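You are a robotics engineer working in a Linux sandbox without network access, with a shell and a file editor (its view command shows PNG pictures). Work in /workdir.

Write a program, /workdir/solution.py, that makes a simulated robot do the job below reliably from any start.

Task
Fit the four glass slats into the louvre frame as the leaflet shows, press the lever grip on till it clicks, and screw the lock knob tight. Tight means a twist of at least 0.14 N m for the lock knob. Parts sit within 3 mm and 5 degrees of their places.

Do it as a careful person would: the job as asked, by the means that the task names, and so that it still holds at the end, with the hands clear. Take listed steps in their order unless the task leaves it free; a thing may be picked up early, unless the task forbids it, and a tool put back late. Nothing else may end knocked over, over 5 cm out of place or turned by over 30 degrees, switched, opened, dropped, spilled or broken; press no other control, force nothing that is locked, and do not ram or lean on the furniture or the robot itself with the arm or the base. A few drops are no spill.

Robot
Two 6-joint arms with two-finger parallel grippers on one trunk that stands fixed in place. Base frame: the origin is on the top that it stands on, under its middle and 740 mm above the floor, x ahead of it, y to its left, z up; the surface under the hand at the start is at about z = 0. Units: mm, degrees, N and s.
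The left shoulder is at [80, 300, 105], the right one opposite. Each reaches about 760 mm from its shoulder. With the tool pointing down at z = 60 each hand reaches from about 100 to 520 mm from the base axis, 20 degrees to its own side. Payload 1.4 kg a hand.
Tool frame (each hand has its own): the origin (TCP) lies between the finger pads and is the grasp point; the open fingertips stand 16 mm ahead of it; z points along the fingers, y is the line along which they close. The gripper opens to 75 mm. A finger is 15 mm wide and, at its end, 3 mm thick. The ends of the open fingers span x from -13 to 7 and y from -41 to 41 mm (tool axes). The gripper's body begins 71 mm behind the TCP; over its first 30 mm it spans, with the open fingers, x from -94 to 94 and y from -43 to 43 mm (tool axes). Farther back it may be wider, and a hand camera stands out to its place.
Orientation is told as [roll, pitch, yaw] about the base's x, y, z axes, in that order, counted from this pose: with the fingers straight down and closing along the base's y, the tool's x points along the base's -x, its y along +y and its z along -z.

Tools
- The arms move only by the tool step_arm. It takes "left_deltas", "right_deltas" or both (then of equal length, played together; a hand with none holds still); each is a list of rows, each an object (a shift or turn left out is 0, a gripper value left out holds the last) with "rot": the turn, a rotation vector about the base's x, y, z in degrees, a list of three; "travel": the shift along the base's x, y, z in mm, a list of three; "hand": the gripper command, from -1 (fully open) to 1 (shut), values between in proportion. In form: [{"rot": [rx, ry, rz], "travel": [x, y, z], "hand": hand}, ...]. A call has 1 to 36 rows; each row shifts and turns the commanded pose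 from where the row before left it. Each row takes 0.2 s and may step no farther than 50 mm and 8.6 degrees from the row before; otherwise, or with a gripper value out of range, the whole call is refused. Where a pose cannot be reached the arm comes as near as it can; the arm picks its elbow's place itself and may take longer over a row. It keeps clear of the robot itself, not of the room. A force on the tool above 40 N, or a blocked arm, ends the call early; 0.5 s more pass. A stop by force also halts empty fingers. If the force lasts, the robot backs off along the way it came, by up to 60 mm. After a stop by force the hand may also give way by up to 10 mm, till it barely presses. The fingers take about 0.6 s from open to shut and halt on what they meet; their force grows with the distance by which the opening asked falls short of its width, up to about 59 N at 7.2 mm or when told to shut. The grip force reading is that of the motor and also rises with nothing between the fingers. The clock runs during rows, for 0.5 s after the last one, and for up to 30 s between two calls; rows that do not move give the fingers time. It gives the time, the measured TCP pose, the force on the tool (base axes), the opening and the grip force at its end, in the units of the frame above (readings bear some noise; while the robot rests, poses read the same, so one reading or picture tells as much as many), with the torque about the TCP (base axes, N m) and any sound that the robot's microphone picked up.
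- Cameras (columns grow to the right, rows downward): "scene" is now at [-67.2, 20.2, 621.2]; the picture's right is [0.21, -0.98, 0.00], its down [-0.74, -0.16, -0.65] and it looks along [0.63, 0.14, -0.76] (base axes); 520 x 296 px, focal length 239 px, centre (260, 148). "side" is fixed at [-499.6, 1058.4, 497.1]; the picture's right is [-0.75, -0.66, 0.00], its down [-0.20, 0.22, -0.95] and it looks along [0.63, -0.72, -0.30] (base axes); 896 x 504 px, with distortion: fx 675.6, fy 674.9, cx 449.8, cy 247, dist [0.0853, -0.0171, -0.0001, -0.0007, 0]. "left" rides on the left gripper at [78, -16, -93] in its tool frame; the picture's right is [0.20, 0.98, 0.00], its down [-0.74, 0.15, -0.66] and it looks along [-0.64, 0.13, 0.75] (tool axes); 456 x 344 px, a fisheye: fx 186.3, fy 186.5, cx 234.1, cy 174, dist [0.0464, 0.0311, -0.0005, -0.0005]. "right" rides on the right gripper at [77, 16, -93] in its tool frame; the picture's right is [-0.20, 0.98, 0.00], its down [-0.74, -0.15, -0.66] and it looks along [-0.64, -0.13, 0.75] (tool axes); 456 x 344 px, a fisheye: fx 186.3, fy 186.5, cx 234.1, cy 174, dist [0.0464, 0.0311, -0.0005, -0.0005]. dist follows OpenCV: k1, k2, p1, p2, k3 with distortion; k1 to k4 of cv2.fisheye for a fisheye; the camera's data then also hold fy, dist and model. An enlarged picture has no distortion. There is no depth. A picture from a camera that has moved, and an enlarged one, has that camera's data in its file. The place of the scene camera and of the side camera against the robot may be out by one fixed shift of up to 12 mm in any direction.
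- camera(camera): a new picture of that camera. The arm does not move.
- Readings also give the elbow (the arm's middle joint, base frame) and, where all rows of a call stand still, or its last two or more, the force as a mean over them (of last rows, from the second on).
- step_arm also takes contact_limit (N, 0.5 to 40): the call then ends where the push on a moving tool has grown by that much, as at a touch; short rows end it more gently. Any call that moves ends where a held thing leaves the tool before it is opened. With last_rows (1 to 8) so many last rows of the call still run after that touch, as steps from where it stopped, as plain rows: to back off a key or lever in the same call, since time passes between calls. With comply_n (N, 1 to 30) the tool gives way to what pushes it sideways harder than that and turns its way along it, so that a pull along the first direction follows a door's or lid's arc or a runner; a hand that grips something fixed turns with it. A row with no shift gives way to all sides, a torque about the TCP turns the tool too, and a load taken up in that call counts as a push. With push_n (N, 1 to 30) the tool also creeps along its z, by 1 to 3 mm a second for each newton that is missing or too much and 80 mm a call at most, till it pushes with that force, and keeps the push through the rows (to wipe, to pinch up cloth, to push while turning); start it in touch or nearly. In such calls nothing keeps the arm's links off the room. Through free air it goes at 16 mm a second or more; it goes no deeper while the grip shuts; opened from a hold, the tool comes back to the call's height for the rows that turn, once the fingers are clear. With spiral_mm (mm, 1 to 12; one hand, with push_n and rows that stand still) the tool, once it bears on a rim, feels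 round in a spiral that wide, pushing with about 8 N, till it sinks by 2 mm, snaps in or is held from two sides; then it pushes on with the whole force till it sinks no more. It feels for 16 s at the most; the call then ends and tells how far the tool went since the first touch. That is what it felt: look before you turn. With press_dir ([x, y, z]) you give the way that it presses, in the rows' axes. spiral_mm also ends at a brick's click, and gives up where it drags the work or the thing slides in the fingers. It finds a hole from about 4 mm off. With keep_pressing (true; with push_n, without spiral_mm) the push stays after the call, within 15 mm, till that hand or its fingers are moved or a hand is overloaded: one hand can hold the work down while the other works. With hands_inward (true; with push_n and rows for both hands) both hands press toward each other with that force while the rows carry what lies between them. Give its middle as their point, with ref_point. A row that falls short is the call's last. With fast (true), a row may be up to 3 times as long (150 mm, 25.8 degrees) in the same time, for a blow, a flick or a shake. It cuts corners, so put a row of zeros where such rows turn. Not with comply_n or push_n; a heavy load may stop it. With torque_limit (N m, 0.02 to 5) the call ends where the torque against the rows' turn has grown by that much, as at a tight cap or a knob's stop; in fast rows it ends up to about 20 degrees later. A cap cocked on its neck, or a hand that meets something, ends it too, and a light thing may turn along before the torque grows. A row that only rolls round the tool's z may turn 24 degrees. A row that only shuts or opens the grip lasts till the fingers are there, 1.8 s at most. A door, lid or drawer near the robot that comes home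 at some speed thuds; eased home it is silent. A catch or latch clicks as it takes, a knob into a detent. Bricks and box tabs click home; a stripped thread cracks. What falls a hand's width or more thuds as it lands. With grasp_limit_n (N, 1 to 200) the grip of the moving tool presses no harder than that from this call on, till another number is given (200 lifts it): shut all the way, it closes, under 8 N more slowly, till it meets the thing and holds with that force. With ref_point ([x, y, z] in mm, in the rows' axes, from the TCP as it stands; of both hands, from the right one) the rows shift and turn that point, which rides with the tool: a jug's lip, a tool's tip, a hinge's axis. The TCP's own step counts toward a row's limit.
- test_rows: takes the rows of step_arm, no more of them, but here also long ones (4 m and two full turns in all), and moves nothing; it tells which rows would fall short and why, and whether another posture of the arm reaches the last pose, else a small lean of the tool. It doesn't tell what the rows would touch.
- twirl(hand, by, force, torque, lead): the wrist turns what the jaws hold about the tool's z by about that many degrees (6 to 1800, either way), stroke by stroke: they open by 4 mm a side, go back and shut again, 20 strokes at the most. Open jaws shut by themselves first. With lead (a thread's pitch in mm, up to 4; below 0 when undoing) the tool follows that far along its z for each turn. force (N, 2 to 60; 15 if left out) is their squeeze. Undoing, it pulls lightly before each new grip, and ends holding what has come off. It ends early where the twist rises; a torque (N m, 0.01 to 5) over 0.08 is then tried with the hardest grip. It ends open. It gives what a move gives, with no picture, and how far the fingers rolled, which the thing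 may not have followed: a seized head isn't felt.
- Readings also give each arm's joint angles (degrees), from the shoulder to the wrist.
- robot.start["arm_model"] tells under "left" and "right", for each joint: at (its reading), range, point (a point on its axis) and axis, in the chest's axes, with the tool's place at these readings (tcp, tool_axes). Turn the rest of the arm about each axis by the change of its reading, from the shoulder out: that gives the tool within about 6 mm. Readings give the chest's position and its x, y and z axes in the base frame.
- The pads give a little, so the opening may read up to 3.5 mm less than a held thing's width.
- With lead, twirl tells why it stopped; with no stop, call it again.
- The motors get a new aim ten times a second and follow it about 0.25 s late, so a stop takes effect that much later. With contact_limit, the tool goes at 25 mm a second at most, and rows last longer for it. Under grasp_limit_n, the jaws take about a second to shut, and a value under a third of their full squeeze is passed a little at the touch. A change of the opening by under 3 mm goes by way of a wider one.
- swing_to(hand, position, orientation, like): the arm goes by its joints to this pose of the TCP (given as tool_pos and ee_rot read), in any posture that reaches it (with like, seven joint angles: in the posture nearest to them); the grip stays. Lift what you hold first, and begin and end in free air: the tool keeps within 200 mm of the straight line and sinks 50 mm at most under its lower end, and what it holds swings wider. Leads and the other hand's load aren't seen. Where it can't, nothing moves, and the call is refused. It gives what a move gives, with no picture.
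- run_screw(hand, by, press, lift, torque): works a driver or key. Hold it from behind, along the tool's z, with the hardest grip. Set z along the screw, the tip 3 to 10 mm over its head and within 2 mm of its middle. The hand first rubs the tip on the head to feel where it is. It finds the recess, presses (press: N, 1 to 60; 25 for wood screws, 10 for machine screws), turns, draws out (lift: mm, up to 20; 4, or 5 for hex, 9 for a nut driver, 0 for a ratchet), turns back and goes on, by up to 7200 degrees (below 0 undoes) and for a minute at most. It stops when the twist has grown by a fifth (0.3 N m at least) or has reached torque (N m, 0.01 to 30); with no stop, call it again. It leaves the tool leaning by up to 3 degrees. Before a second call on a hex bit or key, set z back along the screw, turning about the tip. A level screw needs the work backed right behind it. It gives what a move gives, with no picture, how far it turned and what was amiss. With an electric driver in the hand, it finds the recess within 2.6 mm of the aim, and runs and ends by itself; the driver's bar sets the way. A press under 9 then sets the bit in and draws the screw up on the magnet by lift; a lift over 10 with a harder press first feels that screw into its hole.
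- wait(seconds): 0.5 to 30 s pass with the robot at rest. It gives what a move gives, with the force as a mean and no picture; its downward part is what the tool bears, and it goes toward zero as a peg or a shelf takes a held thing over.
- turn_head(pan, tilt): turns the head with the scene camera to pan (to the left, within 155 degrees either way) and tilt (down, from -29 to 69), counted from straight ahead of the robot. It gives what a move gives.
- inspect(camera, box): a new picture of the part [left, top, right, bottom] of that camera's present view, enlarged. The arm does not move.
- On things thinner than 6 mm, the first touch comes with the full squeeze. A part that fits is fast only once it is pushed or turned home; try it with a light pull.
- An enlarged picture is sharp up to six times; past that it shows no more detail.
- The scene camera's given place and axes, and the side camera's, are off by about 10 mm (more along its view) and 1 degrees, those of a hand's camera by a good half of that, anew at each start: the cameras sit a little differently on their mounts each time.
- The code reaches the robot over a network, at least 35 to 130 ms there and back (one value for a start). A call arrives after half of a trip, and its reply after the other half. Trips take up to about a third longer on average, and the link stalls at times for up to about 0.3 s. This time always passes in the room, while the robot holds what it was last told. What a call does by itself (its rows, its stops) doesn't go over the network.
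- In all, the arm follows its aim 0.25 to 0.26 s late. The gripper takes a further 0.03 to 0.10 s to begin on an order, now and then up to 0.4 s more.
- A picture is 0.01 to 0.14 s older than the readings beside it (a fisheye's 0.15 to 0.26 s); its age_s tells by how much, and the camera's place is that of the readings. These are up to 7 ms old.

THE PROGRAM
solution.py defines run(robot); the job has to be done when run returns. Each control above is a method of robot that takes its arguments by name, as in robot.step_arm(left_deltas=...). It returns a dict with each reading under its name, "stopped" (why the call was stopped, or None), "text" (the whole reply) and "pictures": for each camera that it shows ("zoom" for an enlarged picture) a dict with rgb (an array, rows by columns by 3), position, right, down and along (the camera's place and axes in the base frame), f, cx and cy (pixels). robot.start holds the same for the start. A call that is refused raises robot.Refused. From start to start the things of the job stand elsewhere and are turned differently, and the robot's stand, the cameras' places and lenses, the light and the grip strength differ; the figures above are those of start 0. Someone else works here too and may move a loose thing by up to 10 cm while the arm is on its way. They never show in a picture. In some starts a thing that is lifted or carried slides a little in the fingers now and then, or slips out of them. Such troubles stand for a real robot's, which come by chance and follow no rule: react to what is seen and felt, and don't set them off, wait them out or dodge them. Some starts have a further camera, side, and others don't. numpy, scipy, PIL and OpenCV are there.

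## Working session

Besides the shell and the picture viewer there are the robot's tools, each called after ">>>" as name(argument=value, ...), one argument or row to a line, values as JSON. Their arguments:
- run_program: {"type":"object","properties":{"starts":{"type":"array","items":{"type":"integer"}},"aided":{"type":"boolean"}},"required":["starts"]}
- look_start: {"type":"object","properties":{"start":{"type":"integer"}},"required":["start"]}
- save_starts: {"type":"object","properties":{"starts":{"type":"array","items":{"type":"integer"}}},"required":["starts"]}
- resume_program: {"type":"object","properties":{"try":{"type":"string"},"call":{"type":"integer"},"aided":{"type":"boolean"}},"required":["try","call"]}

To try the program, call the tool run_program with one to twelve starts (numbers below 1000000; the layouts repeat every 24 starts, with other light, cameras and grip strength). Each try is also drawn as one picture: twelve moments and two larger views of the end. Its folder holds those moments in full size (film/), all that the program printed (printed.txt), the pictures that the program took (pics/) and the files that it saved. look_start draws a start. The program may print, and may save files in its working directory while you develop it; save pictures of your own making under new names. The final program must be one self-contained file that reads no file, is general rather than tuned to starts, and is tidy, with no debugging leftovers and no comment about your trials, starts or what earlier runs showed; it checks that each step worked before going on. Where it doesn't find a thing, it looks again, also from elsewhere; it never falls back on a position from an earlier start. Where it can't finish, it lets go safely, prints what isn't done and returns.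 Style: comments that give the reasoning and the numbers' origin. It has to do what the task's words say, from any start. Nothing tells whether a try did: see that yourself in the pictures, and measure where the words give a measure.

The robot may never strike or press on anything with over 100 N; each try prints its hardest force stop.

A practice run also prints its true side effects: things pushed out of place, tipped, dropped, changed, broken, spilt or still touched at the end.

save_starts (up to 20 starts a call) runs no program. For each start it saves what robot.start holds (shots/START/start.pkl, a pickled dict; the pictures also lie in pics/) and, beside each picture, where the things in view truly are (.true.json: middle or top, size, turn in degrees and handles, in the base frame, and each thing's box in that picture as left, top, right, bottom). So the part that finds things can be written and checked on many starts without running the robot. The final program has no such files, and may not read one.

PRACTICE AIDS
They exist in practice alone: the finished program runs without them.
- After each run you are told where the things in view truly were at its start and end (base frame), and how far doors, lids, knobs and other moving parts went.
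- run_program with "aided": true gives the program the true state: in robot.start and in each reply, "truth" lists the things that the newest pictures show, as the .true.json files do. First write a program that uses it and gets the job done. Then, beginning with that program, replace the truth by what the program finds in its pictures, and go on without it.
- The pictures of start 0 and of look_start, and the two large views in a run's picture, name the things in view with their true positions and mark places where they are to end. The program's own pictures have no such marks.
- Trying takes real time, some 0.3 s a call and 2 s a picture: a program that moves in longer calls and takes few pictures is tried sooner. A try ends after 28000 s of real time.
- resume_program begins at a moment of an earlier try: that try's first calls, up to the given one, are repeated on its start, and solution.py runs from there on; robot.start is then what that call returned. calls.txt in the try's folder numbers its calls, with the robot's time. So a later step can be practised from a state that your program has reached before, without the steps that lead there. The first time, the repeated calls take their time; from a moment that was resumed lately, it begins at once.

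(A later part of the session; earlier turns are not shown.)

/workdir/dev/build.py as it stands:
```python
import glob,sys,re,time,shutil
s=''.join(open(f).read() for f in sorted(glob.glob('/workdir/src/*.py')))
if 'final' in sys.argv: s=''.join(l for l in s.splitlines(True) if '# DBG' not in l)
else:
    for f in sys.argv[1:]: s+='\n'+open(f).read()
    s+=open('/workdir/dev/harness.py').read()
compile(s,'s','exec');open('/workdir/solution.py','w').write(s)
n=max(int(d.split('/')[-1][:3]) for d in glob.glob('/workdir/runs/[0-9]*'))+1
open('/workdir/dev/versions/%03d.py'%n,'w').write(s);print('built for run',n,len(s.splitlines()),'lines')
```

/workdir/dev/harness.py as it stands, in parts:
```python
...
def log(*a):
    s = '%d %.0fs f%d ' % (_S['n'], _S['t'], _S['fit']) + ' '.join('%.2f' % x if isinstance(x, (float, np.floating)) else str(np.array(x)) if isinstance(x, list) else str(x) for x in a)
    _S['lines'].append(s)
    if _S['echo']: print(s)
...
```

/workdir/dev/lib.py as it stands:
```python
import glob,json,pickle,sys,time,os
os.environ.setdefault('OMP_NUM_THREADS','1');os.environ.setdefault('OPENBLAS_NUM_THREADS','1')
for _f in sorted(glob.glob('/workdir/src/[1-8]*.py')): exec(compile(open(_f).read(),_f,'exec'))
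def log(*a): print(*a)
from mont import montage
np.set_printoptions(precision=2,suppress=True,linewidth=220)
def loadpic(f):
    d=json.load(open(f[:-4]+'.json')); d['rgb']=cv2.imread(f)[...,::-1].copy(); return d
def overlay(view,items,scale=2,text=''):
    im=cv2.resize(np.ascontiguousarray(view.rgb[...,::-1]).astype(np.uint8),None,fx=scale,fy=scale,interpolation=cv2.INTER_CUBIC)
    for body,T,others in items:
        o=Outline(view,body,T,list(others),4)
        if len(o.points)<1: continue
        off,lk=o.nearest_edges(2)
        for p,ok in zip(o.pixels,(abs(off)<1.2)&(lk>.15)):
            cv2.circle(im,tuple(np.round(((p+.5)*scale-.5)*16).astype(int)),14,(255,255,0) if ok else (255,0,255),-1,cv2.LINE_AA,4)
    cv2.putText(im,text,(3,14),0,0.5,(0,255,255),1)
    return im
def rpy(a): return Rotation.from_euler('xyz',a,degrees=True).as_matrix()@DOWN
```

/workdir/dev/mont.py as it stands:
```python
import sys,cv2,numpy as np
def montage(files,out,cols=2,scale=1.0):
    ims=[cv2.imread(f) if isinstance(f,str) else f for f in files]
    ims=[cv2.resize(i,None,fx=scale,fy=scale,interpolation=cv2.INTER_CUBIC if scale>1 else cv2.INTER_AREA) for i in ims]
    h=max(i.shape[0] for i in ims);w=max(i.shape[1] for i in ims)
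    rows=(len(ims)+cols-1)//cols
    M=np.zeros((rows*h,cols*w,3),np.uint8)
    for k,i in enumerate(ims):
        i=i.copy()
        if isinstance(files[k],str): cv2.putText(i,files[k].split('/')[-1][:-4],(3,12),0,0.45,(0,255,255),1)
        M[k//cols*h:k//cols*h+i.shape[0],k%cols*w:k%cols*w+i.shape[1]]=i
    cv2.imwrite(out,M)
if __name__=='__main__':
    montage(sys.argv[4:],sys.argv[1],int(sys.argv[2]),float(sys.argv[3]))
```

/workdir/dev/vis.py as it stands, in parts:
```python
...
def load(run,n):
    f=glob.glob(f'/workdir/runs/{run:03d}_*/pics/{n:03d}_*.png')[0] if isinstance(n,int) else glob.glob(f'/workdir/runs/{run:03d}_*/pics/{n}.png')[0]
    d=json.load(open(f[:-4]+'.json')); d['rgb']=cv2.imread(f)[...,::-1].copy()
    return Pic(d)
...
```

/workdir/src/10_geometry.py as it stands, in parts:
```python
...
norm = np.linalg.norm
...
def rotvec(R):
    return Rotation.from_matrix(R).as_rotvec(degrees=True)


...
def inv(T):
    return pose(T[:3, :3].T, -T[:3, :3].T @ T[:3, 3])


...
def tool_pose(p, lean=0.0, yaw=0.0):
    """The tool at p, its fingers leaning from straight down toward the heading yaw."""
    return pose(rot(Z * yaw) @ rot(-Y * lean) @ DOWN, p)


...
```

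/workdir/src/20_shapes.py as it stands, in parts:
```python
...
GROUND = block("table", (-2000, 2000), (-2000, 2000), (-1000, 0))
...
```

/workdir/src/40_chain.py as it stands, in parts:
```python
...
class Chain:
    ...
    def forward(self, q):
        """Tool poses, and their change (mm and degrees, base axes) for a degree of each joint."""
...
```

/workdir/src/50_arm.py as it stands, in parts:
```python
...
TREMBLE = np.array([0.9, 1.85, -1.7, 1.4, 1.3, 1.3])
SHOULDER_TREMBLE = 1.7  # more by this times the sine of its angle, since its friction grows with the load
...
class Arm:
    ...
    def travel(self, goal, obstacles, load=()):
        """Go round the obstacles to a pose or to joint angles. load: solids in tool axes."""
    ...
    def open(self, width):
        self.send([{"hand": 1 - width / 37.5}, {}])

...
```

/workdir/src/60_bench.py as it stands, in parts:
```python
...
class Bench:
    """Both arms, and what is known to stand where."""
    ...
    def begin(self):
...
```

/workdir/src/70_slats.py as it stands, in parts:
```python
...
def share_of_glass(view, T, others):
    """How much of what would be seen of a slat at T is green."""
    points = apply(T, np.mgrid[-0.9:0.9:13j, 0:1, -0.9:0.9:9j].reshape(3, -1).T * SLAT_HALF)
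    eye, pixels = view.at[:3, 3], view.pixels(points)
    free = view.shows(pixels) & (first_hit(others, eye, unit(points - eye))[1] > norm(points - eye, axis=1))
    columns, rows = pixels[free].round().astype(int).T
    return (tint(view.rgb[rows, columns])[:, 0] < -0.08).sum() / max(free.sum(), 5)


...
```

View /tmp/a.png

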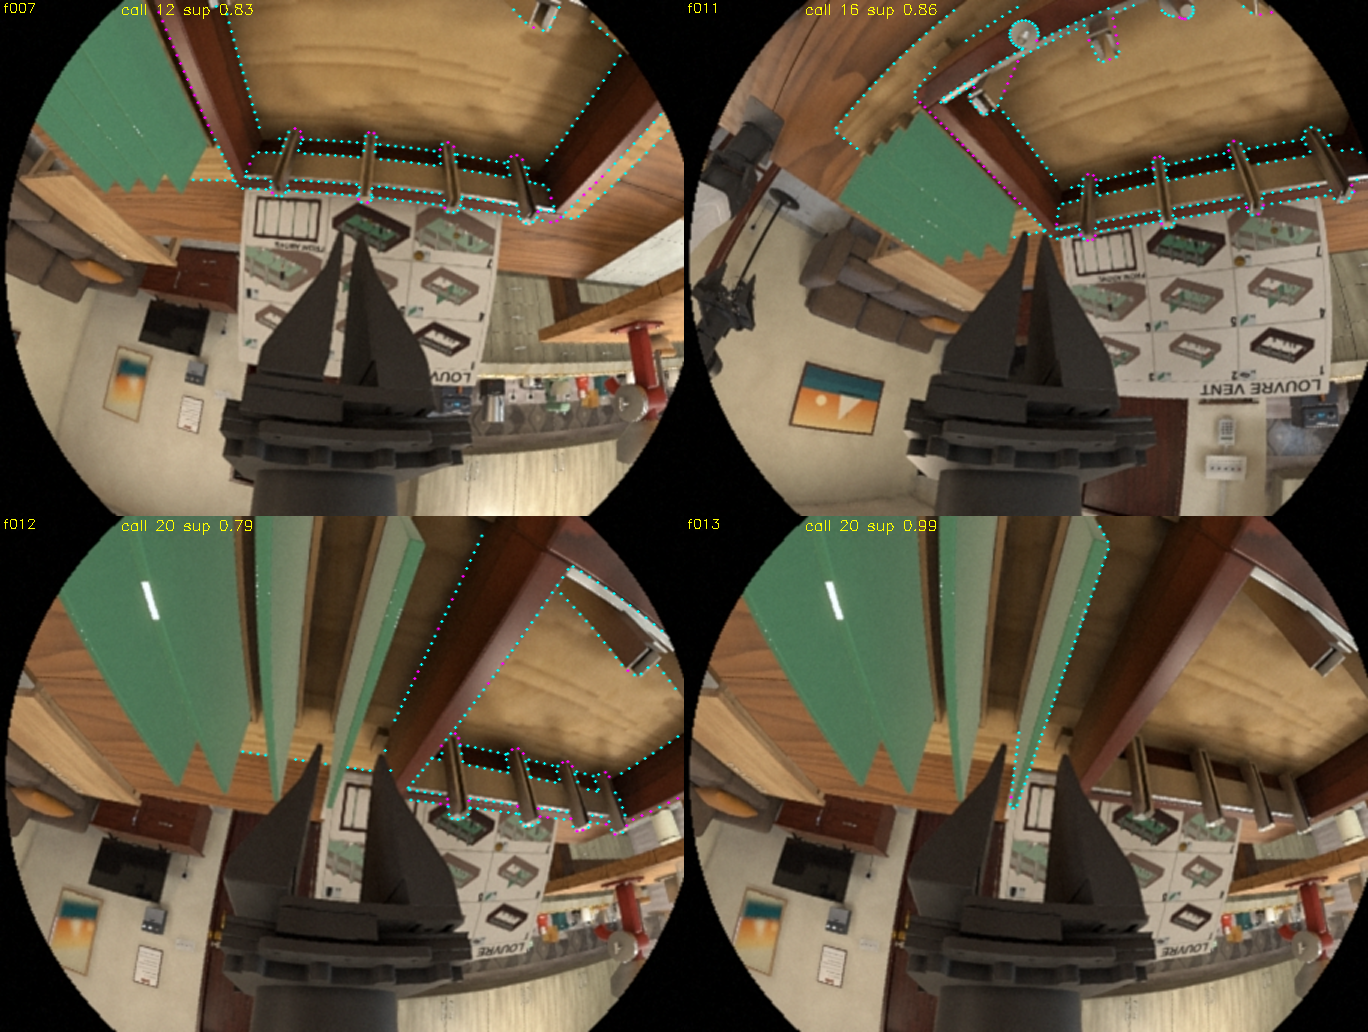

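```bash
cd /workdir && sed -i 's/\[:, 0\] < -0.08)/[:, 0] < 0.1)/' src/70_slats.py && python3 dev/build.py
```

```text
built for run 14 1082 lines
```

>>> run_program(
  starts=[4,2],
  aided=true,
)

```text
start 4: the program ran to its end; ended at 358 s after 135 calls; force stops 0; side effects: none; picture: runs/014_start4/film.png
truly, at the start (base frame, mm): glass slat middle [315.0, 40.0, 62.0], turned -90.0 degrees; glass slat middle [315.0, -3.0, 62.0], turned -90.0 degrees; glass slat middle [315.0, -46.0, 62.0], turned -90.0 degrees; glass slat middle [315.0, -89.0, 62.0], turned -90.0 degrees; lever grip middle [195.0, 564.0, 32.0], turned 35.0 degrees; lock knob middle [338.0, 521.0, 21.0], turned -21.0 degrees; louvre frame middle [315.0, 290.0, 68.0], turned -90.0 degrees; louvre work board middle [335.0, 240.0, 17.0], turned -90.0 degrees; louvre leaflet middle [625.0, 259.0, 133.0], turned -89.0 degrees
truly, at the end (base frame, mm): glass slat middle [313.0, 424.0, 72.0], turned -90.0 degrees; glass slat middle [314.0, 335.0, 72.0], turned -90.0 degrees; glass slat middle [313.0, 246.0, 72.0], turned -90.0 degrees; glass slat middle [314.0, 156.0, 72.0], turned -90.0 degrees; lever grip middle [195.0, 564.0, 32.0], turned 35.0 degrees; lock knob middle [338.0, 521.0, 21.0], turned -21.0 degrees; louvre frame middle [315.0, 290.0, 68.0], turned -90.0 degrees; louvre work board middle [335.0, 240.0, 17.0], turned -90.0 degrees

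start 2: the program ran to its end; ended at 146 s after 56 calls; force stops 0; side effects: none; picture: runs/014_start2/film.png
truly, at the start (base frame, mm): glass slat middle [365.0, -60.0, 62.0], turned -90.0 degrees; glass slat middle [365.0, -103.0, 62.0], turned -90.0 degrees; glass slat middle [365.0, -146.0, 62.0], turned -90.0 degrees; glass slat middle [365.0, -189.0, 62.0], turned -90.0 degrees; lever grip middle [311.0, 522.0, 20.0], turned 42.0 degrees; lock knob middle [286.0, 472.0, 21.0], turned 57.0 degrees; louvre frame middle [365.0, 190.0, 68.0], turned -90.0 degrees; tambi press work board middle [425.0, 520.0, -235.0], turned 0.0 degrees; louvre work board middle [385.0, 140.0, 17.0], turned -90.0 degrees
truly, at the end (base frame, mm): glass slat middle [365.0, 323.0, 72.0], turned -90.0 degrees; glass slat middle [365.0, -103.0, 62.0], turned -90.0 degrees; glass slat middle [365.0, -146.0, 62.0], turned -90.0 degrees; glass slat middle [365.0, -189.0, 62.0], turned -90.0 degrees; lever grip middle [311.0, 522.0, 20.0], turned 42.0 degrees; lock knob middle [286.0, 472.0, 21.0], turned 57.0 degrees; louvre work board middle [385.0, 140.0, 17.0], turned -90.0 degrees; louvre frame middle [365.0, 190.0, 68.0], turned -90.0 degrees; louvre leaflet middle [665.0, 140.0, 133.0], turned -90.0 degrees; stove work board middle [425.0, -240.0, -239.0], turned 0.0 degrees
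EXC at call 56 2)
    ~~~~~~~~~~^^^^^^^^^^^^^^^^^^^^^^^^^^^^^^^^^^^^^^^^^^^^^^^^^^
  File "solution.py", line 756, in settle
    raise Trouble(f"the {self.side} hand stays {norm(miss):.0f} mm off its goal")
<run_path>.Trouble: the left hand stays 4 mm off its goal
```

```bash
cd /workdir; cut -c1-200 runs/014_start4/log.txt | sed -n 10,60p
```

```text
21 52s f13 look left [-0.96 -2.47  0.28  0.06  0.13  0.44] 0.81 239 [0.41 0.6  0.32 0.12 0.09 0.08]
21 52s f14 slat [ 0.34 -0.43 -0.01  0.26  0.   -0.21] 1.00 84 1.00 [0.44 0.29 0.46 0.36 0.19 0.11]
22 56s f14 creep [   0.34 -250.    140.  ] [-1.38  1.01 -0.8 ] [-0.02 -0.15  0.35  0.05 -0.15 -0.09] [ 1.  -0.1 -0.1]
23 61s f14 creep [   0.34 -250.     94.  ] [-0.16  0.43 -0.14] [-0.08  0.25 -0.34  0.45 -0.11 -0.  ] [0.4 0.  0.5]
24 62s f14 width 4.80 50.30
25 65s f14 creep [   0.34 -250.    134.  ] [-1.14  2.41 -5.08] [-0.23  0.42  0.49  0.18 -0.25 -0.1 ] [-1.3 -0.9 -1.6]
27 67s f15 look left [-0.05 -0.13 -0.35 -0.08 -0.16 -0.  ] 0.83 252 [0.39 0.61 0.36 0.11 0.09 0.08]
27 67s f16 slat [ 0.5  -0.5  -1.42 -0.5  -0.02 -0.16] 0.94 117 1.00 [0.43 0.29 1.13 0.21 0.34 0.15]
30 80s f16 creep [ -0.45 132.78 200.65] [-3.24 -1.78 -5.37] [0.18 0.26 0.83 0.39 0.24 0.05] [-0.6 -0.1 -3.1]
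31 83s f16 creep [ -0.45 132.78 200.65] [-1.6   0.81 -1.22] [-0.25  0.08  0.15  0.2   0.04 -0.05] [ 0.8  0.8 -2.7]
32 83s f18 look left [ 0.56  0.45 -1.45  0.14 -0.29 -0.83] 0.90 279 [0.54 0.55 0.57 0.12 0.1  0.07]
32 83s f19 slat [-0.07 -0.11  0.    0.04 -0.   -0.02] 0.96 121 1.00 [0.45 0.29 1.13 0.21 0.35 0.15]
32 83s f19 off [-3.38 -1.57  0.28] [-3.38 -0.44 -1.  ]
33 86s f19 creep [ -0.39 132.9  194.65] [-0.49  0.63 -0.16] [-0.15  0.16 -0.16  0.21  0.01  0.02] [-0.2  0.5 -2.7]
34 89s f19 creep [ -0.39 132.9  194.65] [ 0.01 -0.51  0.14] [ 0.13  0.04 -0.08  0.11  0.11  0.14] [-0.1  0.2 -3.2]
35 89s f20 look left [ 0.45  0.12  0.21 -0.03 -0.03 -0.05] 0.89 273 [0.48 0.52 0.55 0.11 0.1  0.06]
35 89s f21 slat [-0.05 -0.07  0.37  0.04 -0.09  0.01] 0.95 121 1.00 [0.45 0.29 1.13 0.21 0.35 0.15]
35 89s f21 off [ 0.15 -0.25  0.5 ] [ 0.15 -0.08  0.59]
36 93s f21 creep [ -0.29 133.   178.28] [-0.21  0.71  0.7 ] [-0.13  0.07 -0.23  0.18  0.02 -0.02] [-0.2  0.  -2.6]
37 96s f21 creep [ -0.29 133.   160.28] [ 0.61 -0.32  0.13] [ 0.1   0.23 -0.27  0.18 -0.    0.01] [ 0.5  0.3 -2.9]
38 99s f21 creep [ -0.29 133.   140.28] [ 0.29 -0.21  0.32] [ 0.05  0.01 -0.08  0.04 -0.06 -0.12] [ 0.1 -0.4 -1.7]
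39 102s f21 creep [ -0.29 133.   120.28] [0.66 0.68 1.05] [ 0.1  -0.02 -0.19 -0.02  0.31  0.11] [ 0.7 -0.1 -2.2]
40 106s f21 creep [ -0.29 133.   101.78] [0.61 0.74 2.35] [ 0.1  -0.05 -0.46  0.3   0.34  0.1 ] [ 1.   0.8 -1.8]
43 112s f21 creep [  0.32 133.73 155.35] [-0.58 -0.01 -1.26] [ 0.06 -0.19  0.48 -0.34  0.19 -0.01] [-0.8 -0.5 -1. ]
44 112s f22 look left [ 0.   -0.66 -0.59  0.06  0.1  -0.13] 0.90 347 [0.3  0.41 0.24 0.1  0.07 0.05]
44 112s f23 slat [-0.61  0.24 -0.06 -0.05 -0.36  0.02] 0.99 102 1.00 [1.15 0.28 1.79 0.21 0.88 0.19]
44 112s f23 plan left (0, 20, 18, 0) 4.97
48 126s f23 creep [   0. -293.  140.] [ 0.12  1.63 -2.04] [-0.18 -0.11  0.61 -0.27 -0.06 -0.08] [-0.9  0.2 -0.3]
49 126s f24 look left [-0.78 -0.59  0.39 -0.17 -0.19  0.28] 0.80 186 [0.49 0.6  0.48 0.11 0.11 0.1 ]
49 126s f25 slat [ 0.89 -0.49  0.06  0.2  -0.02 -0.17] 1.00 83 1.00 [0.47 0.29 0.46 0.36 0.19 0.1 ]
50 130s f25 creep [   0.89 -293.    140.  ] [ 0.41  1.43 -1.8 ] [-0.2   0.07  0.28 -0.03 -0.04  0.05] [ 0.4 -0.6  0.2]
51 132s f25 creep [   0.89 -293.    140.  ] [-1.36 -0.11 -0.58] [ 0.17 -0.01  0.12  0.11  0.06  0.15] [-0.7 -0.2  0. ]
52 138s f25 creep [   0.89 -293.     94.  ] [-0.24 -0.11 -0.15] [ 0.02 -0.07  0.14 -0.13 -0.04 -0.05] [ 0.5 -0.5 -0.2]
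53 139s f25 width 4.80 49.70
54 142s f25 creep [   0.89 -293.    134.  ] [-2.11  2.22 -6.08] [-0.03  0.2   1.01 -0.13 -0.14  0.05] [-1.7  1.5 -4. ]
56 144s f26 look left [-0.34 -0.06 -0.15 -0.1  -0.05 -0.04] 0.80 193 [0.52 0.63 0.44 0.1  0.12 0.1 ]
56 144s f27 slat [ 0.06 -0.47 -0.52 -0.65  0.09 -0.22] 0.84 106 1.00 [0.45 0.29 1.13 0.22 0.34 0.15]
58 154s f27 creep [ -0.51  43.77 200.24] [-3.21 -0.11 -2.73] [ 0.06  0.12  0.4   0.53  0.17 -0.09] [ 0.4  0.5 -2.1]
59 157s f27 creep [ -0.51  43.77 200.24] [-1.44 -0.63 -2.24] [0.17 0.14 0.31 0.19 0.15 0.12] [ 0.2 -0.7 -2.3]
60 157s f28 look left [ 0.   -0.15 -0.15  0.01  0.09 -0.12] 0.91 311 [0.5  0.4  0.28 0.09 0.09 0.05]
60 157s f29 slat [ 0.01 -0.15 -0.28 -0.04  0.09 -0.15] 0.98 105 1.00 [0.43 0.28 1.15 0.21 0.36 0.16]
60 157s f29 off [-2.71 -0.65 -1.34] [-2.73 -0.75 -3.86]
61 161s f29 creep [ -0.57  43.9  194.51] [-0.94 -0.76 -0.41] [ 0.18 -0.03  0.08  0.17  0.12  0.18] [ 0.6 -0.8 -1.2]
62 164s f29 creep [ -0.57  43.9  194.51] [-0.69  0.19 -1.23] [-0.03 -0.05  0.3  -0.07 -0.03 -0.24] [-1.8  0.3 -3.6]
63 167s f29 creep [ -0.57  43.9  194.51] [-0.51  0.64 -1.04] [-0.21  0.05  0.17 -0.   -0.13 -0.13] [ 0.  -0.3 -2.9]
64 170s f29 creep [ -0.57  43.9  194.51] [ 0.31 -0.66 -0.48] [ 0.17 -0.02  0.14 -0.16  0.07  0.16] [-0.4 -0.2 -2.5]
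65 170s f30 look left [ 0.02 -0.03 -0.01  0.02  0.07 -0.12] 0.88 295 [0.51 0.38 0.27 0.09 0.09 0.05]
65 170s f31 slat [ 0.05 -0.06  0.22  0.05 -0.18 -0.02] 0.97 123 1.00 [0.43 0.28 1.11 0.21 0.33 0.15]
65 170s f31 off [ 0.49 -0.77 -0.68] [ 0.48 -0.41  0.02]
66 173s f31 creep [ -0.51  43.99 178.29] [0.51 0.22 1.57] [ 0.04  0.22 -0.56  0.37  0.15  0.13] [-0.6  0.3 -2.3]
67 176s f31 creep [ -0.51  43.99 160.29] [ 1.54 -0.61  2.51] [ 0.24  0.36 -0.88  0.48  0.15  0.14] [ 0.2  0.2 -3.2]
```

```bash
cd /workdir && cut -c1-200 runs/014_start2/log.txt | sed -n 8,60p; ls -l --time-style=full-iso solution.py runs/014*/log.txt runs/014*/film.png
```

```text
20 49s f10 creep [   0. -250.  140.] [ 0.52 -1.63 -0.88] [ 0.08  0.78 -1.11  0.61  0.1   0.28] [-1.8  1.6 -0.7]
21 49s f12 look left [-0.02 -3.05  3.87  0.49  0.27  0.5 ] 0.81 234 [0.46 0.53 0.32 0.11 0.09 0.09]
21 49s f13 slat [ 0.67 -0.53 -0.08  0.28  0.02 -0.  ] 0.98 81 1.00 [0.45 0.28 0.46 0.36 0.19 0.11]
22 53s f13 creep [   0.67 -250.    140.  ] [ 0.6   0.98 -2.92] [-0.09  0.19  0.3  -0.12  0.11 -0.07] [-1.1  1.1 -1. ]
23 56s f13 creep [   0.67 -250.    140.  ] [ 0.36 -0.51 -0.13] [-0.03  0.28 -0.44  0.23 -0.07  0.03] [ 1.3 -2.   1.3]
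24 61s f13 creep [   0.67 -250.     94.  ] [ 0.99 -0.4  -1.2 ] [-0.06  0.13  0.09 -0.33  0.02 -0.08] [-2.4  1.3 -2. ]
25 64s f13 creep [   0.67 -250.     94.  ] [-0.08 -0.28  0.86] [-0.01  0.11 -0.4   0.34 -0.1   0.01] [-1.3  1.2 -0.9]
26 65s f13 width 4.70 55.70
27 68s f13 creep [   0.67 -250.    134.  ] [-3.82 -0.83 -5.74] [ 0.35  1.08 -0.75  1.2  -0.2   0.34] [ 0.   0.4 -2.5]
29 70s f14 look left [-0.47 -0.28 -0.81  0.01 -0.19 -0.03] 0.85 217 [0.42 0.63 0.34 0.11 0.09 0.09]
29 70s f15 slat [ 0.77 -0.29  0.24 -0.19  0.14 -0.09] 0.96 126 1.00 [0.56 0.24 0.65 0.19 0.27 0.15]
31 81s f15 creep [ -0.83 133.4  200.12] [-5.16 -1.29 -4.73] [0.31 0.55 0.01 1.51 0.36 0.34] [ 0.7 -0.2 -2.7]
32 84s f15 creep [ -0.83 133.4  200.12] [-1.93 -0.15 -3.12] [ 0.04  0.08  0.44  0.2   0.06 -0.04] [-0.5 -0.5 -2.1]
33 87s f15 creep [ -0.83 133.4  200.12] [-1.09  0.87 -1.67] [-0.23 -0.04  0.33  0.01 -0.1  -0.05] [-0.7 -0.3 -2.8]
34 87s f16 look left [ 0.42  1.03 -1.83 -0.17 -0.17 -0.19] 0.90 241 [0.48 0.47 0.65 0.11 0.1  0.07]
34 87s f17 slat [-0.06 -0.1   0.28  0.21 -0.   -0.17] 0.93 123 1.00 [0.55 0.25 0.65 0.18 0.27 0.15]
34 87s f17 off [-2.53  0.73  0.69] [-2.53  0.35  0.48]
35 91s f17 creep [ -0.77 133.61 193.84] [-0.2   0.47  1.56] [-0.16 -0.19 -0.12  0.06 -0.15 -0.09] [ 0.2 -0.6 -2.9]
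36 94s f17 creep [ -0.77 133.61 193.84] [-0.02  0.31  0.86] [-0.   -0.07 -0.11  0.05  0.11  0.02] [ 0.7 -0.1 -1.7]
37 97s f17 creep [ -0.77 133.61 193.84] [ 0.03  0.1  -1.06] [ 0.08 -0.03  0.27 -0.22  0.21  0.11] [ 1.  -1.1 -3.1]
38 100s f17 creep [ -0.77 133.61 193.84] [ 0.23  0.31 -1.01] [-0.1   0.11  0.11 -0.11 -0.08  0.  ] [-1.2 -0.8 -2.9]
39 100s f18 look left [ 0.14  0.09 -0.38  0.01 -0.02 -0.02] 0.88 243 [0.46 0.47 0.6  0.11 0.1  0.06]
39 100s f19 slat [-0.08 -0.06  0.17  0.04 -0.07 -0.03] 0.93 124 1.00 [0.54 0.25 0.63 0.18 0.26 0.15]
39 100s f19 off [-0.31  0.16 -0.59] [-0.31  0.19 -0.74]
40 103s f19 creep [ -0.65 133.7  177.67] [-0.21 -0.41 -1.01] [-0.02  0.31 -0.15  0.28 -0.2  -0.14] [ 0.8 -0.5 -3.7]
41 106s f19 creep [ -0.65 133.7  159.67] [ 0.51 -0.56  0.27] [ 0.1   0.33 -0.41  0.33 -0.    0.06] [ 0.2  0.2 -1.6]
42 109s f19 creep [ -0.65 133.7  139.67] [0.8  0.06 2.16] [-0.    0.24 -0.7   0.52 -0.02 -0.04] [ 0.8  0.4 -2.6]
43 112s f19 creep [ -0.65 133.7  119.67] [ 0.73 -0.16  2.32] [ 0.01  0.04 -0.52  0.37 -0.07 -0.04] [ 0.9 -0.3 -2.7]
44 116s f19 creep [ -0.65 133.7  101.17] [ 0.26 -0.9   3.05] [ 0.16 -0.17 -0.52  0.54 -0.    0.05] [ 0.1  0.4 -0.7]
47 122s f19 creep [ -0.39 132.8  156.05] [ 2.34 -0.24  0.48] [ 0.23  0.02  0.05 -0.62  0.3   0.12] [ 0.7 -0.3 -0.3]
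48 122s f20 look left [ 0.29  0.12 -0.09 -0.06  0.18 -0.12] 0.91 325 [0.35 0.38 0.43 0.1  0.09 0.05]
48 122s f21 slat [ 0.65 -0.25  0.47  0.11  0.08  0.02] 0.99 93 1.00 [1.39 0.26 1.48 0.21 0.68 0.18]
48 122s f21 plan left (0, 40, 18, 0) 16.73
51 134s f21 creep [   0. -293.  140.] [-0.63 -0.01 -2.32] [ 0.03  0.22  0.05  0.11 -0.09  0.09] [-1.1  2.7 -1.9]
52 134s f23 look left [ 0.17 -3.24  0.57 -0.03 -0.03  0.51] 0.84 170 [0.47 0.48 1.11 0.1  0.14 0.1 ]
52 134s f24 slat [ 1.36 -0.58 -0.11  0.43  0.02  0.06] 1.00 80 1.00 [0.65 0.27 0.45 0.34 0.18 0.11]
53 137s f24 creep [   1.36 -293.    140.  ] [-1.91 -0.12 -3.02] [ 0.18  0.38 -0.14  0.45 -0.04  0.12] [-0.7  2.4 -1.1]
54 140s f24 creep [   1.36 -293.    140.  ] [ 0.01 -0.14  2.59] [-0.01 -0.29 -0.02 -0.08 -0.06 -0.08] [-1.5  3.2 -2.4]
55 143s f24 creep [   1.36 -293.    140.  ] [ 1.99 -1.89  2.37] [-0.13  0.62 -1.54  0.5  -0.16 -0.08] [ 1.4 -1.2  0.1]
56 146s f24 creep [   1.36 -293.    140.  ] [-1.76  0.34 -3.75] [ 0.2   0.05  0.67 -0.12  0.16  0.12] [ 0.9 -3.   0.4]
56 146s f24 Traceback (most recent call last):
  File "solution.py", line 1077, in run
    _run(_Rec(robot))
    ~~~~^^^^^^^^^^^^^
  File "solution.py", line 1029, in run
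    fit_slat(bench, slot)
    ~~~~~~~~^^^^^^^^^^^^^
  File "solution.py", line 1010, in fit_slat
    arm, held = take_slat(bench, max(bench.racked), slot)
                ~~~~~~~~~^^^^^^^^^^^^^^^^^^^^^^^^^^^^^^^^
  File "solution.py", line 977, in take_slat
    arm.settle(raised(slat @ grasp, over_edge(grasp)), within=2)
    ~~~~~~~~~~^^^^^^^^^^^^^^^^^^^^^^^^^^^^^^^^^^^^^^^^^^^^^^^^^^
-rw-r--r-- 1 agent agent 1653031 1970-01-01 00:00:00.000000000 +0000 runs/014_start2/film.png
-rw-r--r-- 1 agent agent    5405 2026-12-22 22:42:48.952631894 +0000 runs/014_start2/log.txt
-rw-r--r-- 1 agent agent 1621439 1970-01-01 00:00:00.000000000 +0000 runs/014_start4/film.png
-rw-r--r-- 1 agent agent   13014 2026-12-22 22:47:24.628406160 +0000 runs/014_start4/log.txt
-rw-r--r-- 1 agent agent   51609 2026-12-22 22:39:33.579241126 +0000 solution.py
```

View /workdir/runs/014_start4/film.png

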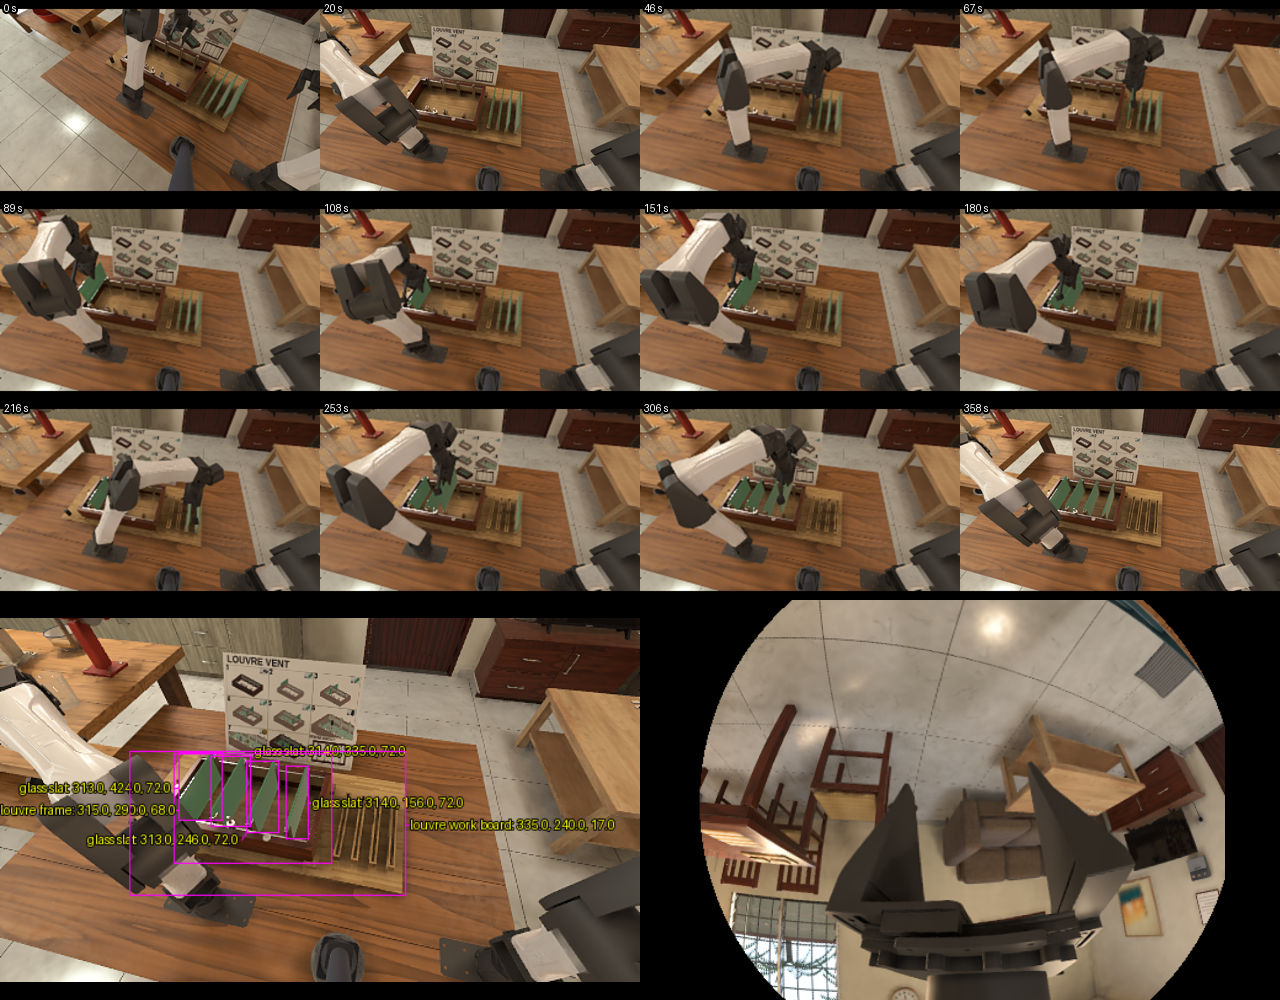

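```bash
cd /workdir && cat > dev/exp6.py <<'E'
def run(robot):
    rng=np.random.default_rng(0);b=Bench(robot);b.begin();a=b.arms[0]
    F=inv(a.base)
    def send(commands):
        rows=[]
        for aim in a.chain.forward(commands)[0]:
            rows.append({"travel":(aim[:3,3]-a.aim[:3,3]).tolist(),"rot":rotvec(aim[:3,:3]@a.aim[:3,:3].T).tolist()});a.aim=aim
        a.send(rows,fast=bool(max(norm(r['rot'])/8.5 for r in rows)>1 or max(norm(r['travel']) for r in rows)>49))
    one=np.ones(6)
    V={'A':(np.ones(11),1,one),'B':(np.r_[[1.15]*6,np.linspace(1.1,.6,5)],1,one),'C':(np.r_[[1.35]*4,np.linspace(1.3,.6,8)],1,one),'D':(np.linspace(.85,.45,6),2,one),
       'E':(np.ones(11),1,np.array([1,1.25,1,1.1,1,1])),'F':(np.r_[[1.05]*6,np.linspace(1,.6,5)],1,np.array([1,1,-1,-1,1,1])),'G':(np.ones(11)*1.15,1,one)}
    for k,G in enumerate([tool_pose([225,280,170],20),tool_pose([265,110,170],15),tool_pose([365,-120,170],45),tool_pose([260,640,90],0,60)]):
        a.travel(a.base@G,[GROUND]);q0=qc=a.wanted
        for name,(env,hold,w) in V.items():
            E=[];Q=[];D=[]
            for t in range(9):
                q=q0+rng.uniform(-.6,.6,6);size=(TREMBLE+np.eye(6)[1]*SHOULDER_TREMBLE*np.sin(np.radians(q[1])))*w
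                amp=np.repeat(env*(-1)**np.arange(len(env))[::-1],hold);was=a.q
                send(np.vstack([q+amp[:,None]*size,q]));E.append(a.told[:3,3]-a.aim[:3,3]);Q.append(a.q-q);D.append(q-qc);qc=q
            Q=np.array(Q)[1:];D=np.array(D)[1:]
            log(k,name,np.std(E[1:],0),Q.std(0),[np.polyfit(D[:,j],Q[:,j],1)[0] for j in range(6)])
        a.wanted=qc
E
python3 dev/build.py dev/exp6.py
```

```text
built for run 15 1105 lines
```

>>> run_program(
  starts=[2],
  aided=true,
)

```text
start 2: the program ran to its end; ended at 816 s after 263 calls; force stops 0; side effects: none; picture: runs/015_start2/film.png
truly, at the start (base frame, mm): glass slat middle [365.0, -60.0, 62.0], turned -90.0 degrees; glass slat middle [365.0, -103.0, 62.0], turned -90.0 degrees; glass slat middle [365.0, -146.0, 62.0], turned -90.0 degrees; glass slat middle [365.0, -189.0, 62.0], turned -90.0 degrees; lever grip middle [311.0, 522.0, 20.0], turned 42.0 degrees; lock knob middle [286.0, 472.0, 21.0], turned 57.0 degrees; louvre frame middle [365.0, 190.0, 68.0], turned -90.0 degrees; tambi press work board middle [425.0, 520.0, -235.0], turned 0.0 degrees; louvre work board middle [385.0, 140.0, 17.0], turned -90.0 degrees
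truly, at the end (base frame, mm): glass slat middle [365.0, -60.0, 62.0], turned -90.0 degrees; glass slat middle [365.0, -103.0, 62.0], turned -90.0 degrees; glass slat middle [365.0, -146.0, 62.0], turned -90.0 degrees; glass slat middle [365.0, -189.0, 62.0], turned -90.0 degrees; lever grip middle [311.0, 522.0, 20.0], turned 42.0 degrees; lock knob middle [286.0, 472.0, 21.0], turned 57.0 degrees; tambi press work board middle [425.0, 520.0, -235.0], turned 0.0 degrees
```

```bash
cd /workdir; cut -c1-200 runs/015_start2/log.txt
```

```text
6 16s f2 frame [364.18 185.35  -7.35] 0.90
16 52s f2 0 A [0.55 0.8  0.45] [0.28 0.11 0.08 0.11 0.12 0.24] [-0.33 -0.17 -0.01 -0.11 -0.24  0.04]
25 79s f2 0 B [0.5  0.64 0.5 ] [0.21 0.08 0.11 0.08 0.09 0.2 ] [-0.22  0.05 -0.14 -0.15 -0.14 -0.33]
34 108s f2 0 C [0.35 0.3  0.58] [0.11 0.15 0.11 0.09 0.09 0.05] [-0.13  0.1   0.03  0.03  0.02  0.06]
43 136s f2 0 D [0.39 0.69 0.59] [0.21 0.09 0.11 0.11 0.1  0.13] [ 0.34 -0.01  0.03 -0.09 -0.07 -0.15]
52 163s f2 0 E [0.5  0.22 0.47] [0.11 0.09 0.11 0.09 0.07 0.08] [-0.07 -0.19 -0.16  0.01 -0.01  0.06]
61 190s f2 0 F [0.63 0.34 0.78] [0.12 0.11 0.13 0.12 0.05 0.14] [ 0.04  0.06 -0.13 -0.16  0.03 -0.19]
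70 217s f2 0 G [0.39 0.36 0.58] [0.15 0.14 0.17 0.11 0.09 0.14] [-0.13  0.13  0.26  0.06 -0.06 -0.12]
80 248s f2 1 A [0.24 0.38 0.52] [0.05 0.13 0.1  0.11 0.07 0.06] [ 0.   -0.14 -0.08  0.1  -0.14  0.02]
89 275s f2 1 B [0.54 0.32 0.52] [0.08 0.08 0.11 0.08 0.05 0.09] [-0.09 -0.11 -0.01 -0.06  0.03 -0.03]
98 303s f2 1 C [0.39 0.32 0.36] [0.04 0.12 0.17 0.09 0.02 0.07] [-0.04  0.03 -0.07  0.06  0.01 -0.03]
107 332s f2 1 D [0.47 0.42 0.24] [0.08 0.12 0.14 0.08 0.02 0.08] [-0.01 -0.18  0.01 -0.07  0.01 -0.  ]
116 359s f2 1 E [0.35 0.38 0.46] [0.1  0.09 0.09 0.12 0.08 0.09] [-0.03  0.16 -0.02 -0.23 -0.06 -0.1 ]
125 386s f2 1 F [0.54 0.34 1.26] [0.08 0.09 0.25 0.16 0.03 0.06] [-0.12 -0.1  -0.16 -0.16  0.01 -0.06]
134 412s f2 1 G [0.43 0.54 0.41] [0.12 0.1  0.18 0.13 0.1  0.16] [-0.02 -0.22  0.08  0.15 -0.04 -0.14]
144 445s f2 2 A [0.97 0.7  1.93] [0.11 0.17 0.47 0.3  0.13 0.12] [-0.12 -0.01  0.21 -0.06 -0.19  0.01]
153 472s f2 2 B [0.91 0.96 4.1 ] [0.1  0.37 1.   0.46 0.07 0.12] [-0.1  -0.63 -0.33  0.08 -0.17 -0.05]
162 501s f2 2 C [0.9  0.7  3.79] [0.08 0.36 0.66 0.35 0.1  0.13] [-0.15 -0.92 -0.23 -0.5  -0.28  0.08]
171 530s f2 2 D [0.78 0.75 2.6 ] [0.07 0.45 0.61 0.35 0.08 0.1 ] [-0.08 -0.06  0.5  -0.17 -0.01  0.  ]
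180 557s f2 2 E [1.07 1.3  3.48] [0.12 0.68 1.67 0.81 0.07 0.18] [-0.08  0.42  1.49 -0.56 -0.02  0.03]
189 584s f2 2 F [0.88 0.58 3.07] [0.08 0.47 1.11 0.7  0.14 0.17] [-0.12  0.   -0.58 -1.29 -0.26 -0.2 ]
198 611s f2 2 G [0.78 1.73 5.06] [0.08 0.8  1.88 0.87 0.08 0.13] [ 0.04 -1.09  1.15 -0.62 -0.08 -0.1 ]
209 651s f2 3 A [0.51 0.6  1.01] [0.05 0.17 0.39 0.21 0.04 0.06] [-0.05 -0.2  -0.15  0.29 -0.03 -0.07]
218 678s f2 3 B [0.55 0.59 1.47] [0.09 0.12 0.35 0.23 0.03 0.05] [-0.13 -0.07  0.17  0.49 -0.04 -0.06]
227 707s f2 3 C [0.43 0.68 1.62] [0.06 0.18 0.41 0.25 0.04 0.11] [-0.13  0.13 -0.71  0.05 -0.01 -0.06]
236 735s f2 3 D [0.38 0.64 1.09] [0.05 0.16 0.29 0.14 0.05 0.07] [-0.05 -0.35 -0.13 -0.04 -0.03  0.05]
245 762s f2 3 E [0.9  1.   1.19] [0.07 0.34 0.76 0.4  0.05 0.07] [-0.1   0.16  0.91 -0.01  0.05  0.02]
254 789s f2 3 F [0.61 0.64 1.55] [0.09 0.22 0.22 0.21 0.02 0.13] [ 0.05 -0.38 -0.28 -0.01  0.01 -0.29]
263 816s f2 3 G [0.65 0.92 0.54] [0.1  0.16 0.35 0.14 0.06 0.1 ] [-0.16 -0.1  -0.36  0.16  0.   -0.06]
```

```bash
cd /workdir && cat > /tmp/c1.py <<'E'
import sys; sys.path.insert(0,'/workdir/dev')
from lib import *
ims=[]
for nm in('lock knob','lever grip'):
  for cam in('left','scene'):
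    k=0
    for s in range(26):
        f=f'/workdir/shots/{s}/pics/000_{cam}';tr=json.load(open(f+'.true.json'));tr=tr if isinstance(tr,list) else tr['things']
        for t in tr:
            if t['name']==nm and k<24:
                a=cv2.imread(f+'.png');b=t['box'];c=((b[0]+b[2])/2,(b[1]+b[3])/2);r=int(max(b[2]-b[0],b[3]-b[1])*1.8)+4
                ims.append(cv2.resize(cv2.getRectSubPix(a,(r,r),c),(115,115),interpolation=cv2.INTER_CUBIC));cv2.putText(ims[-1],str(s),(2,12),0,.4,(255,255,255));k+=1
    while len(ims)%12: ims.append(ims[0]*0)
montage(ims,'/tmp/a.png',12)
E
python3 /tmp/c1.py; ls runs/008*/pics | head -40
```

```text
runs/008_start1/pics:
000_left.json
000_left.png
000_right.json
000_right.png
000_scene.json
000_scene.png
000_side.json
000_side.png
005_zoom.json
005_zoom.png
007_zoom.json
007_zoom.png
009_zoom.json
009_zoom.png
015_zoom.json
015_zoom.png
017_zoom.json
017_zoom.png
020_zoom.json
020_zoom.png
023_scene.json
023_scene.png
024_zoom.json
024_zoom.png
029_left.json
029_left.png
033_left.json
033_left.png
036_left.json
036_left.png
040_left.json
040_left.png
043_left.json
043_left.png
047_left.json
047_left.png
050_left.json
050_left.png
054_left.jsonTraceback (most recent call last):
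  File "/tmp/c1.py", line 11, in <module>
    a=cv2.imread(f+'.png');b=t['box'];c=((b[0]+b[2])/2,(b[1]+b[3])/2);r=int(max(b[2]-b[0],b[3]-b[1])*1.8)+4
                             ~^^^^^^^
KeyError: 'box'
```

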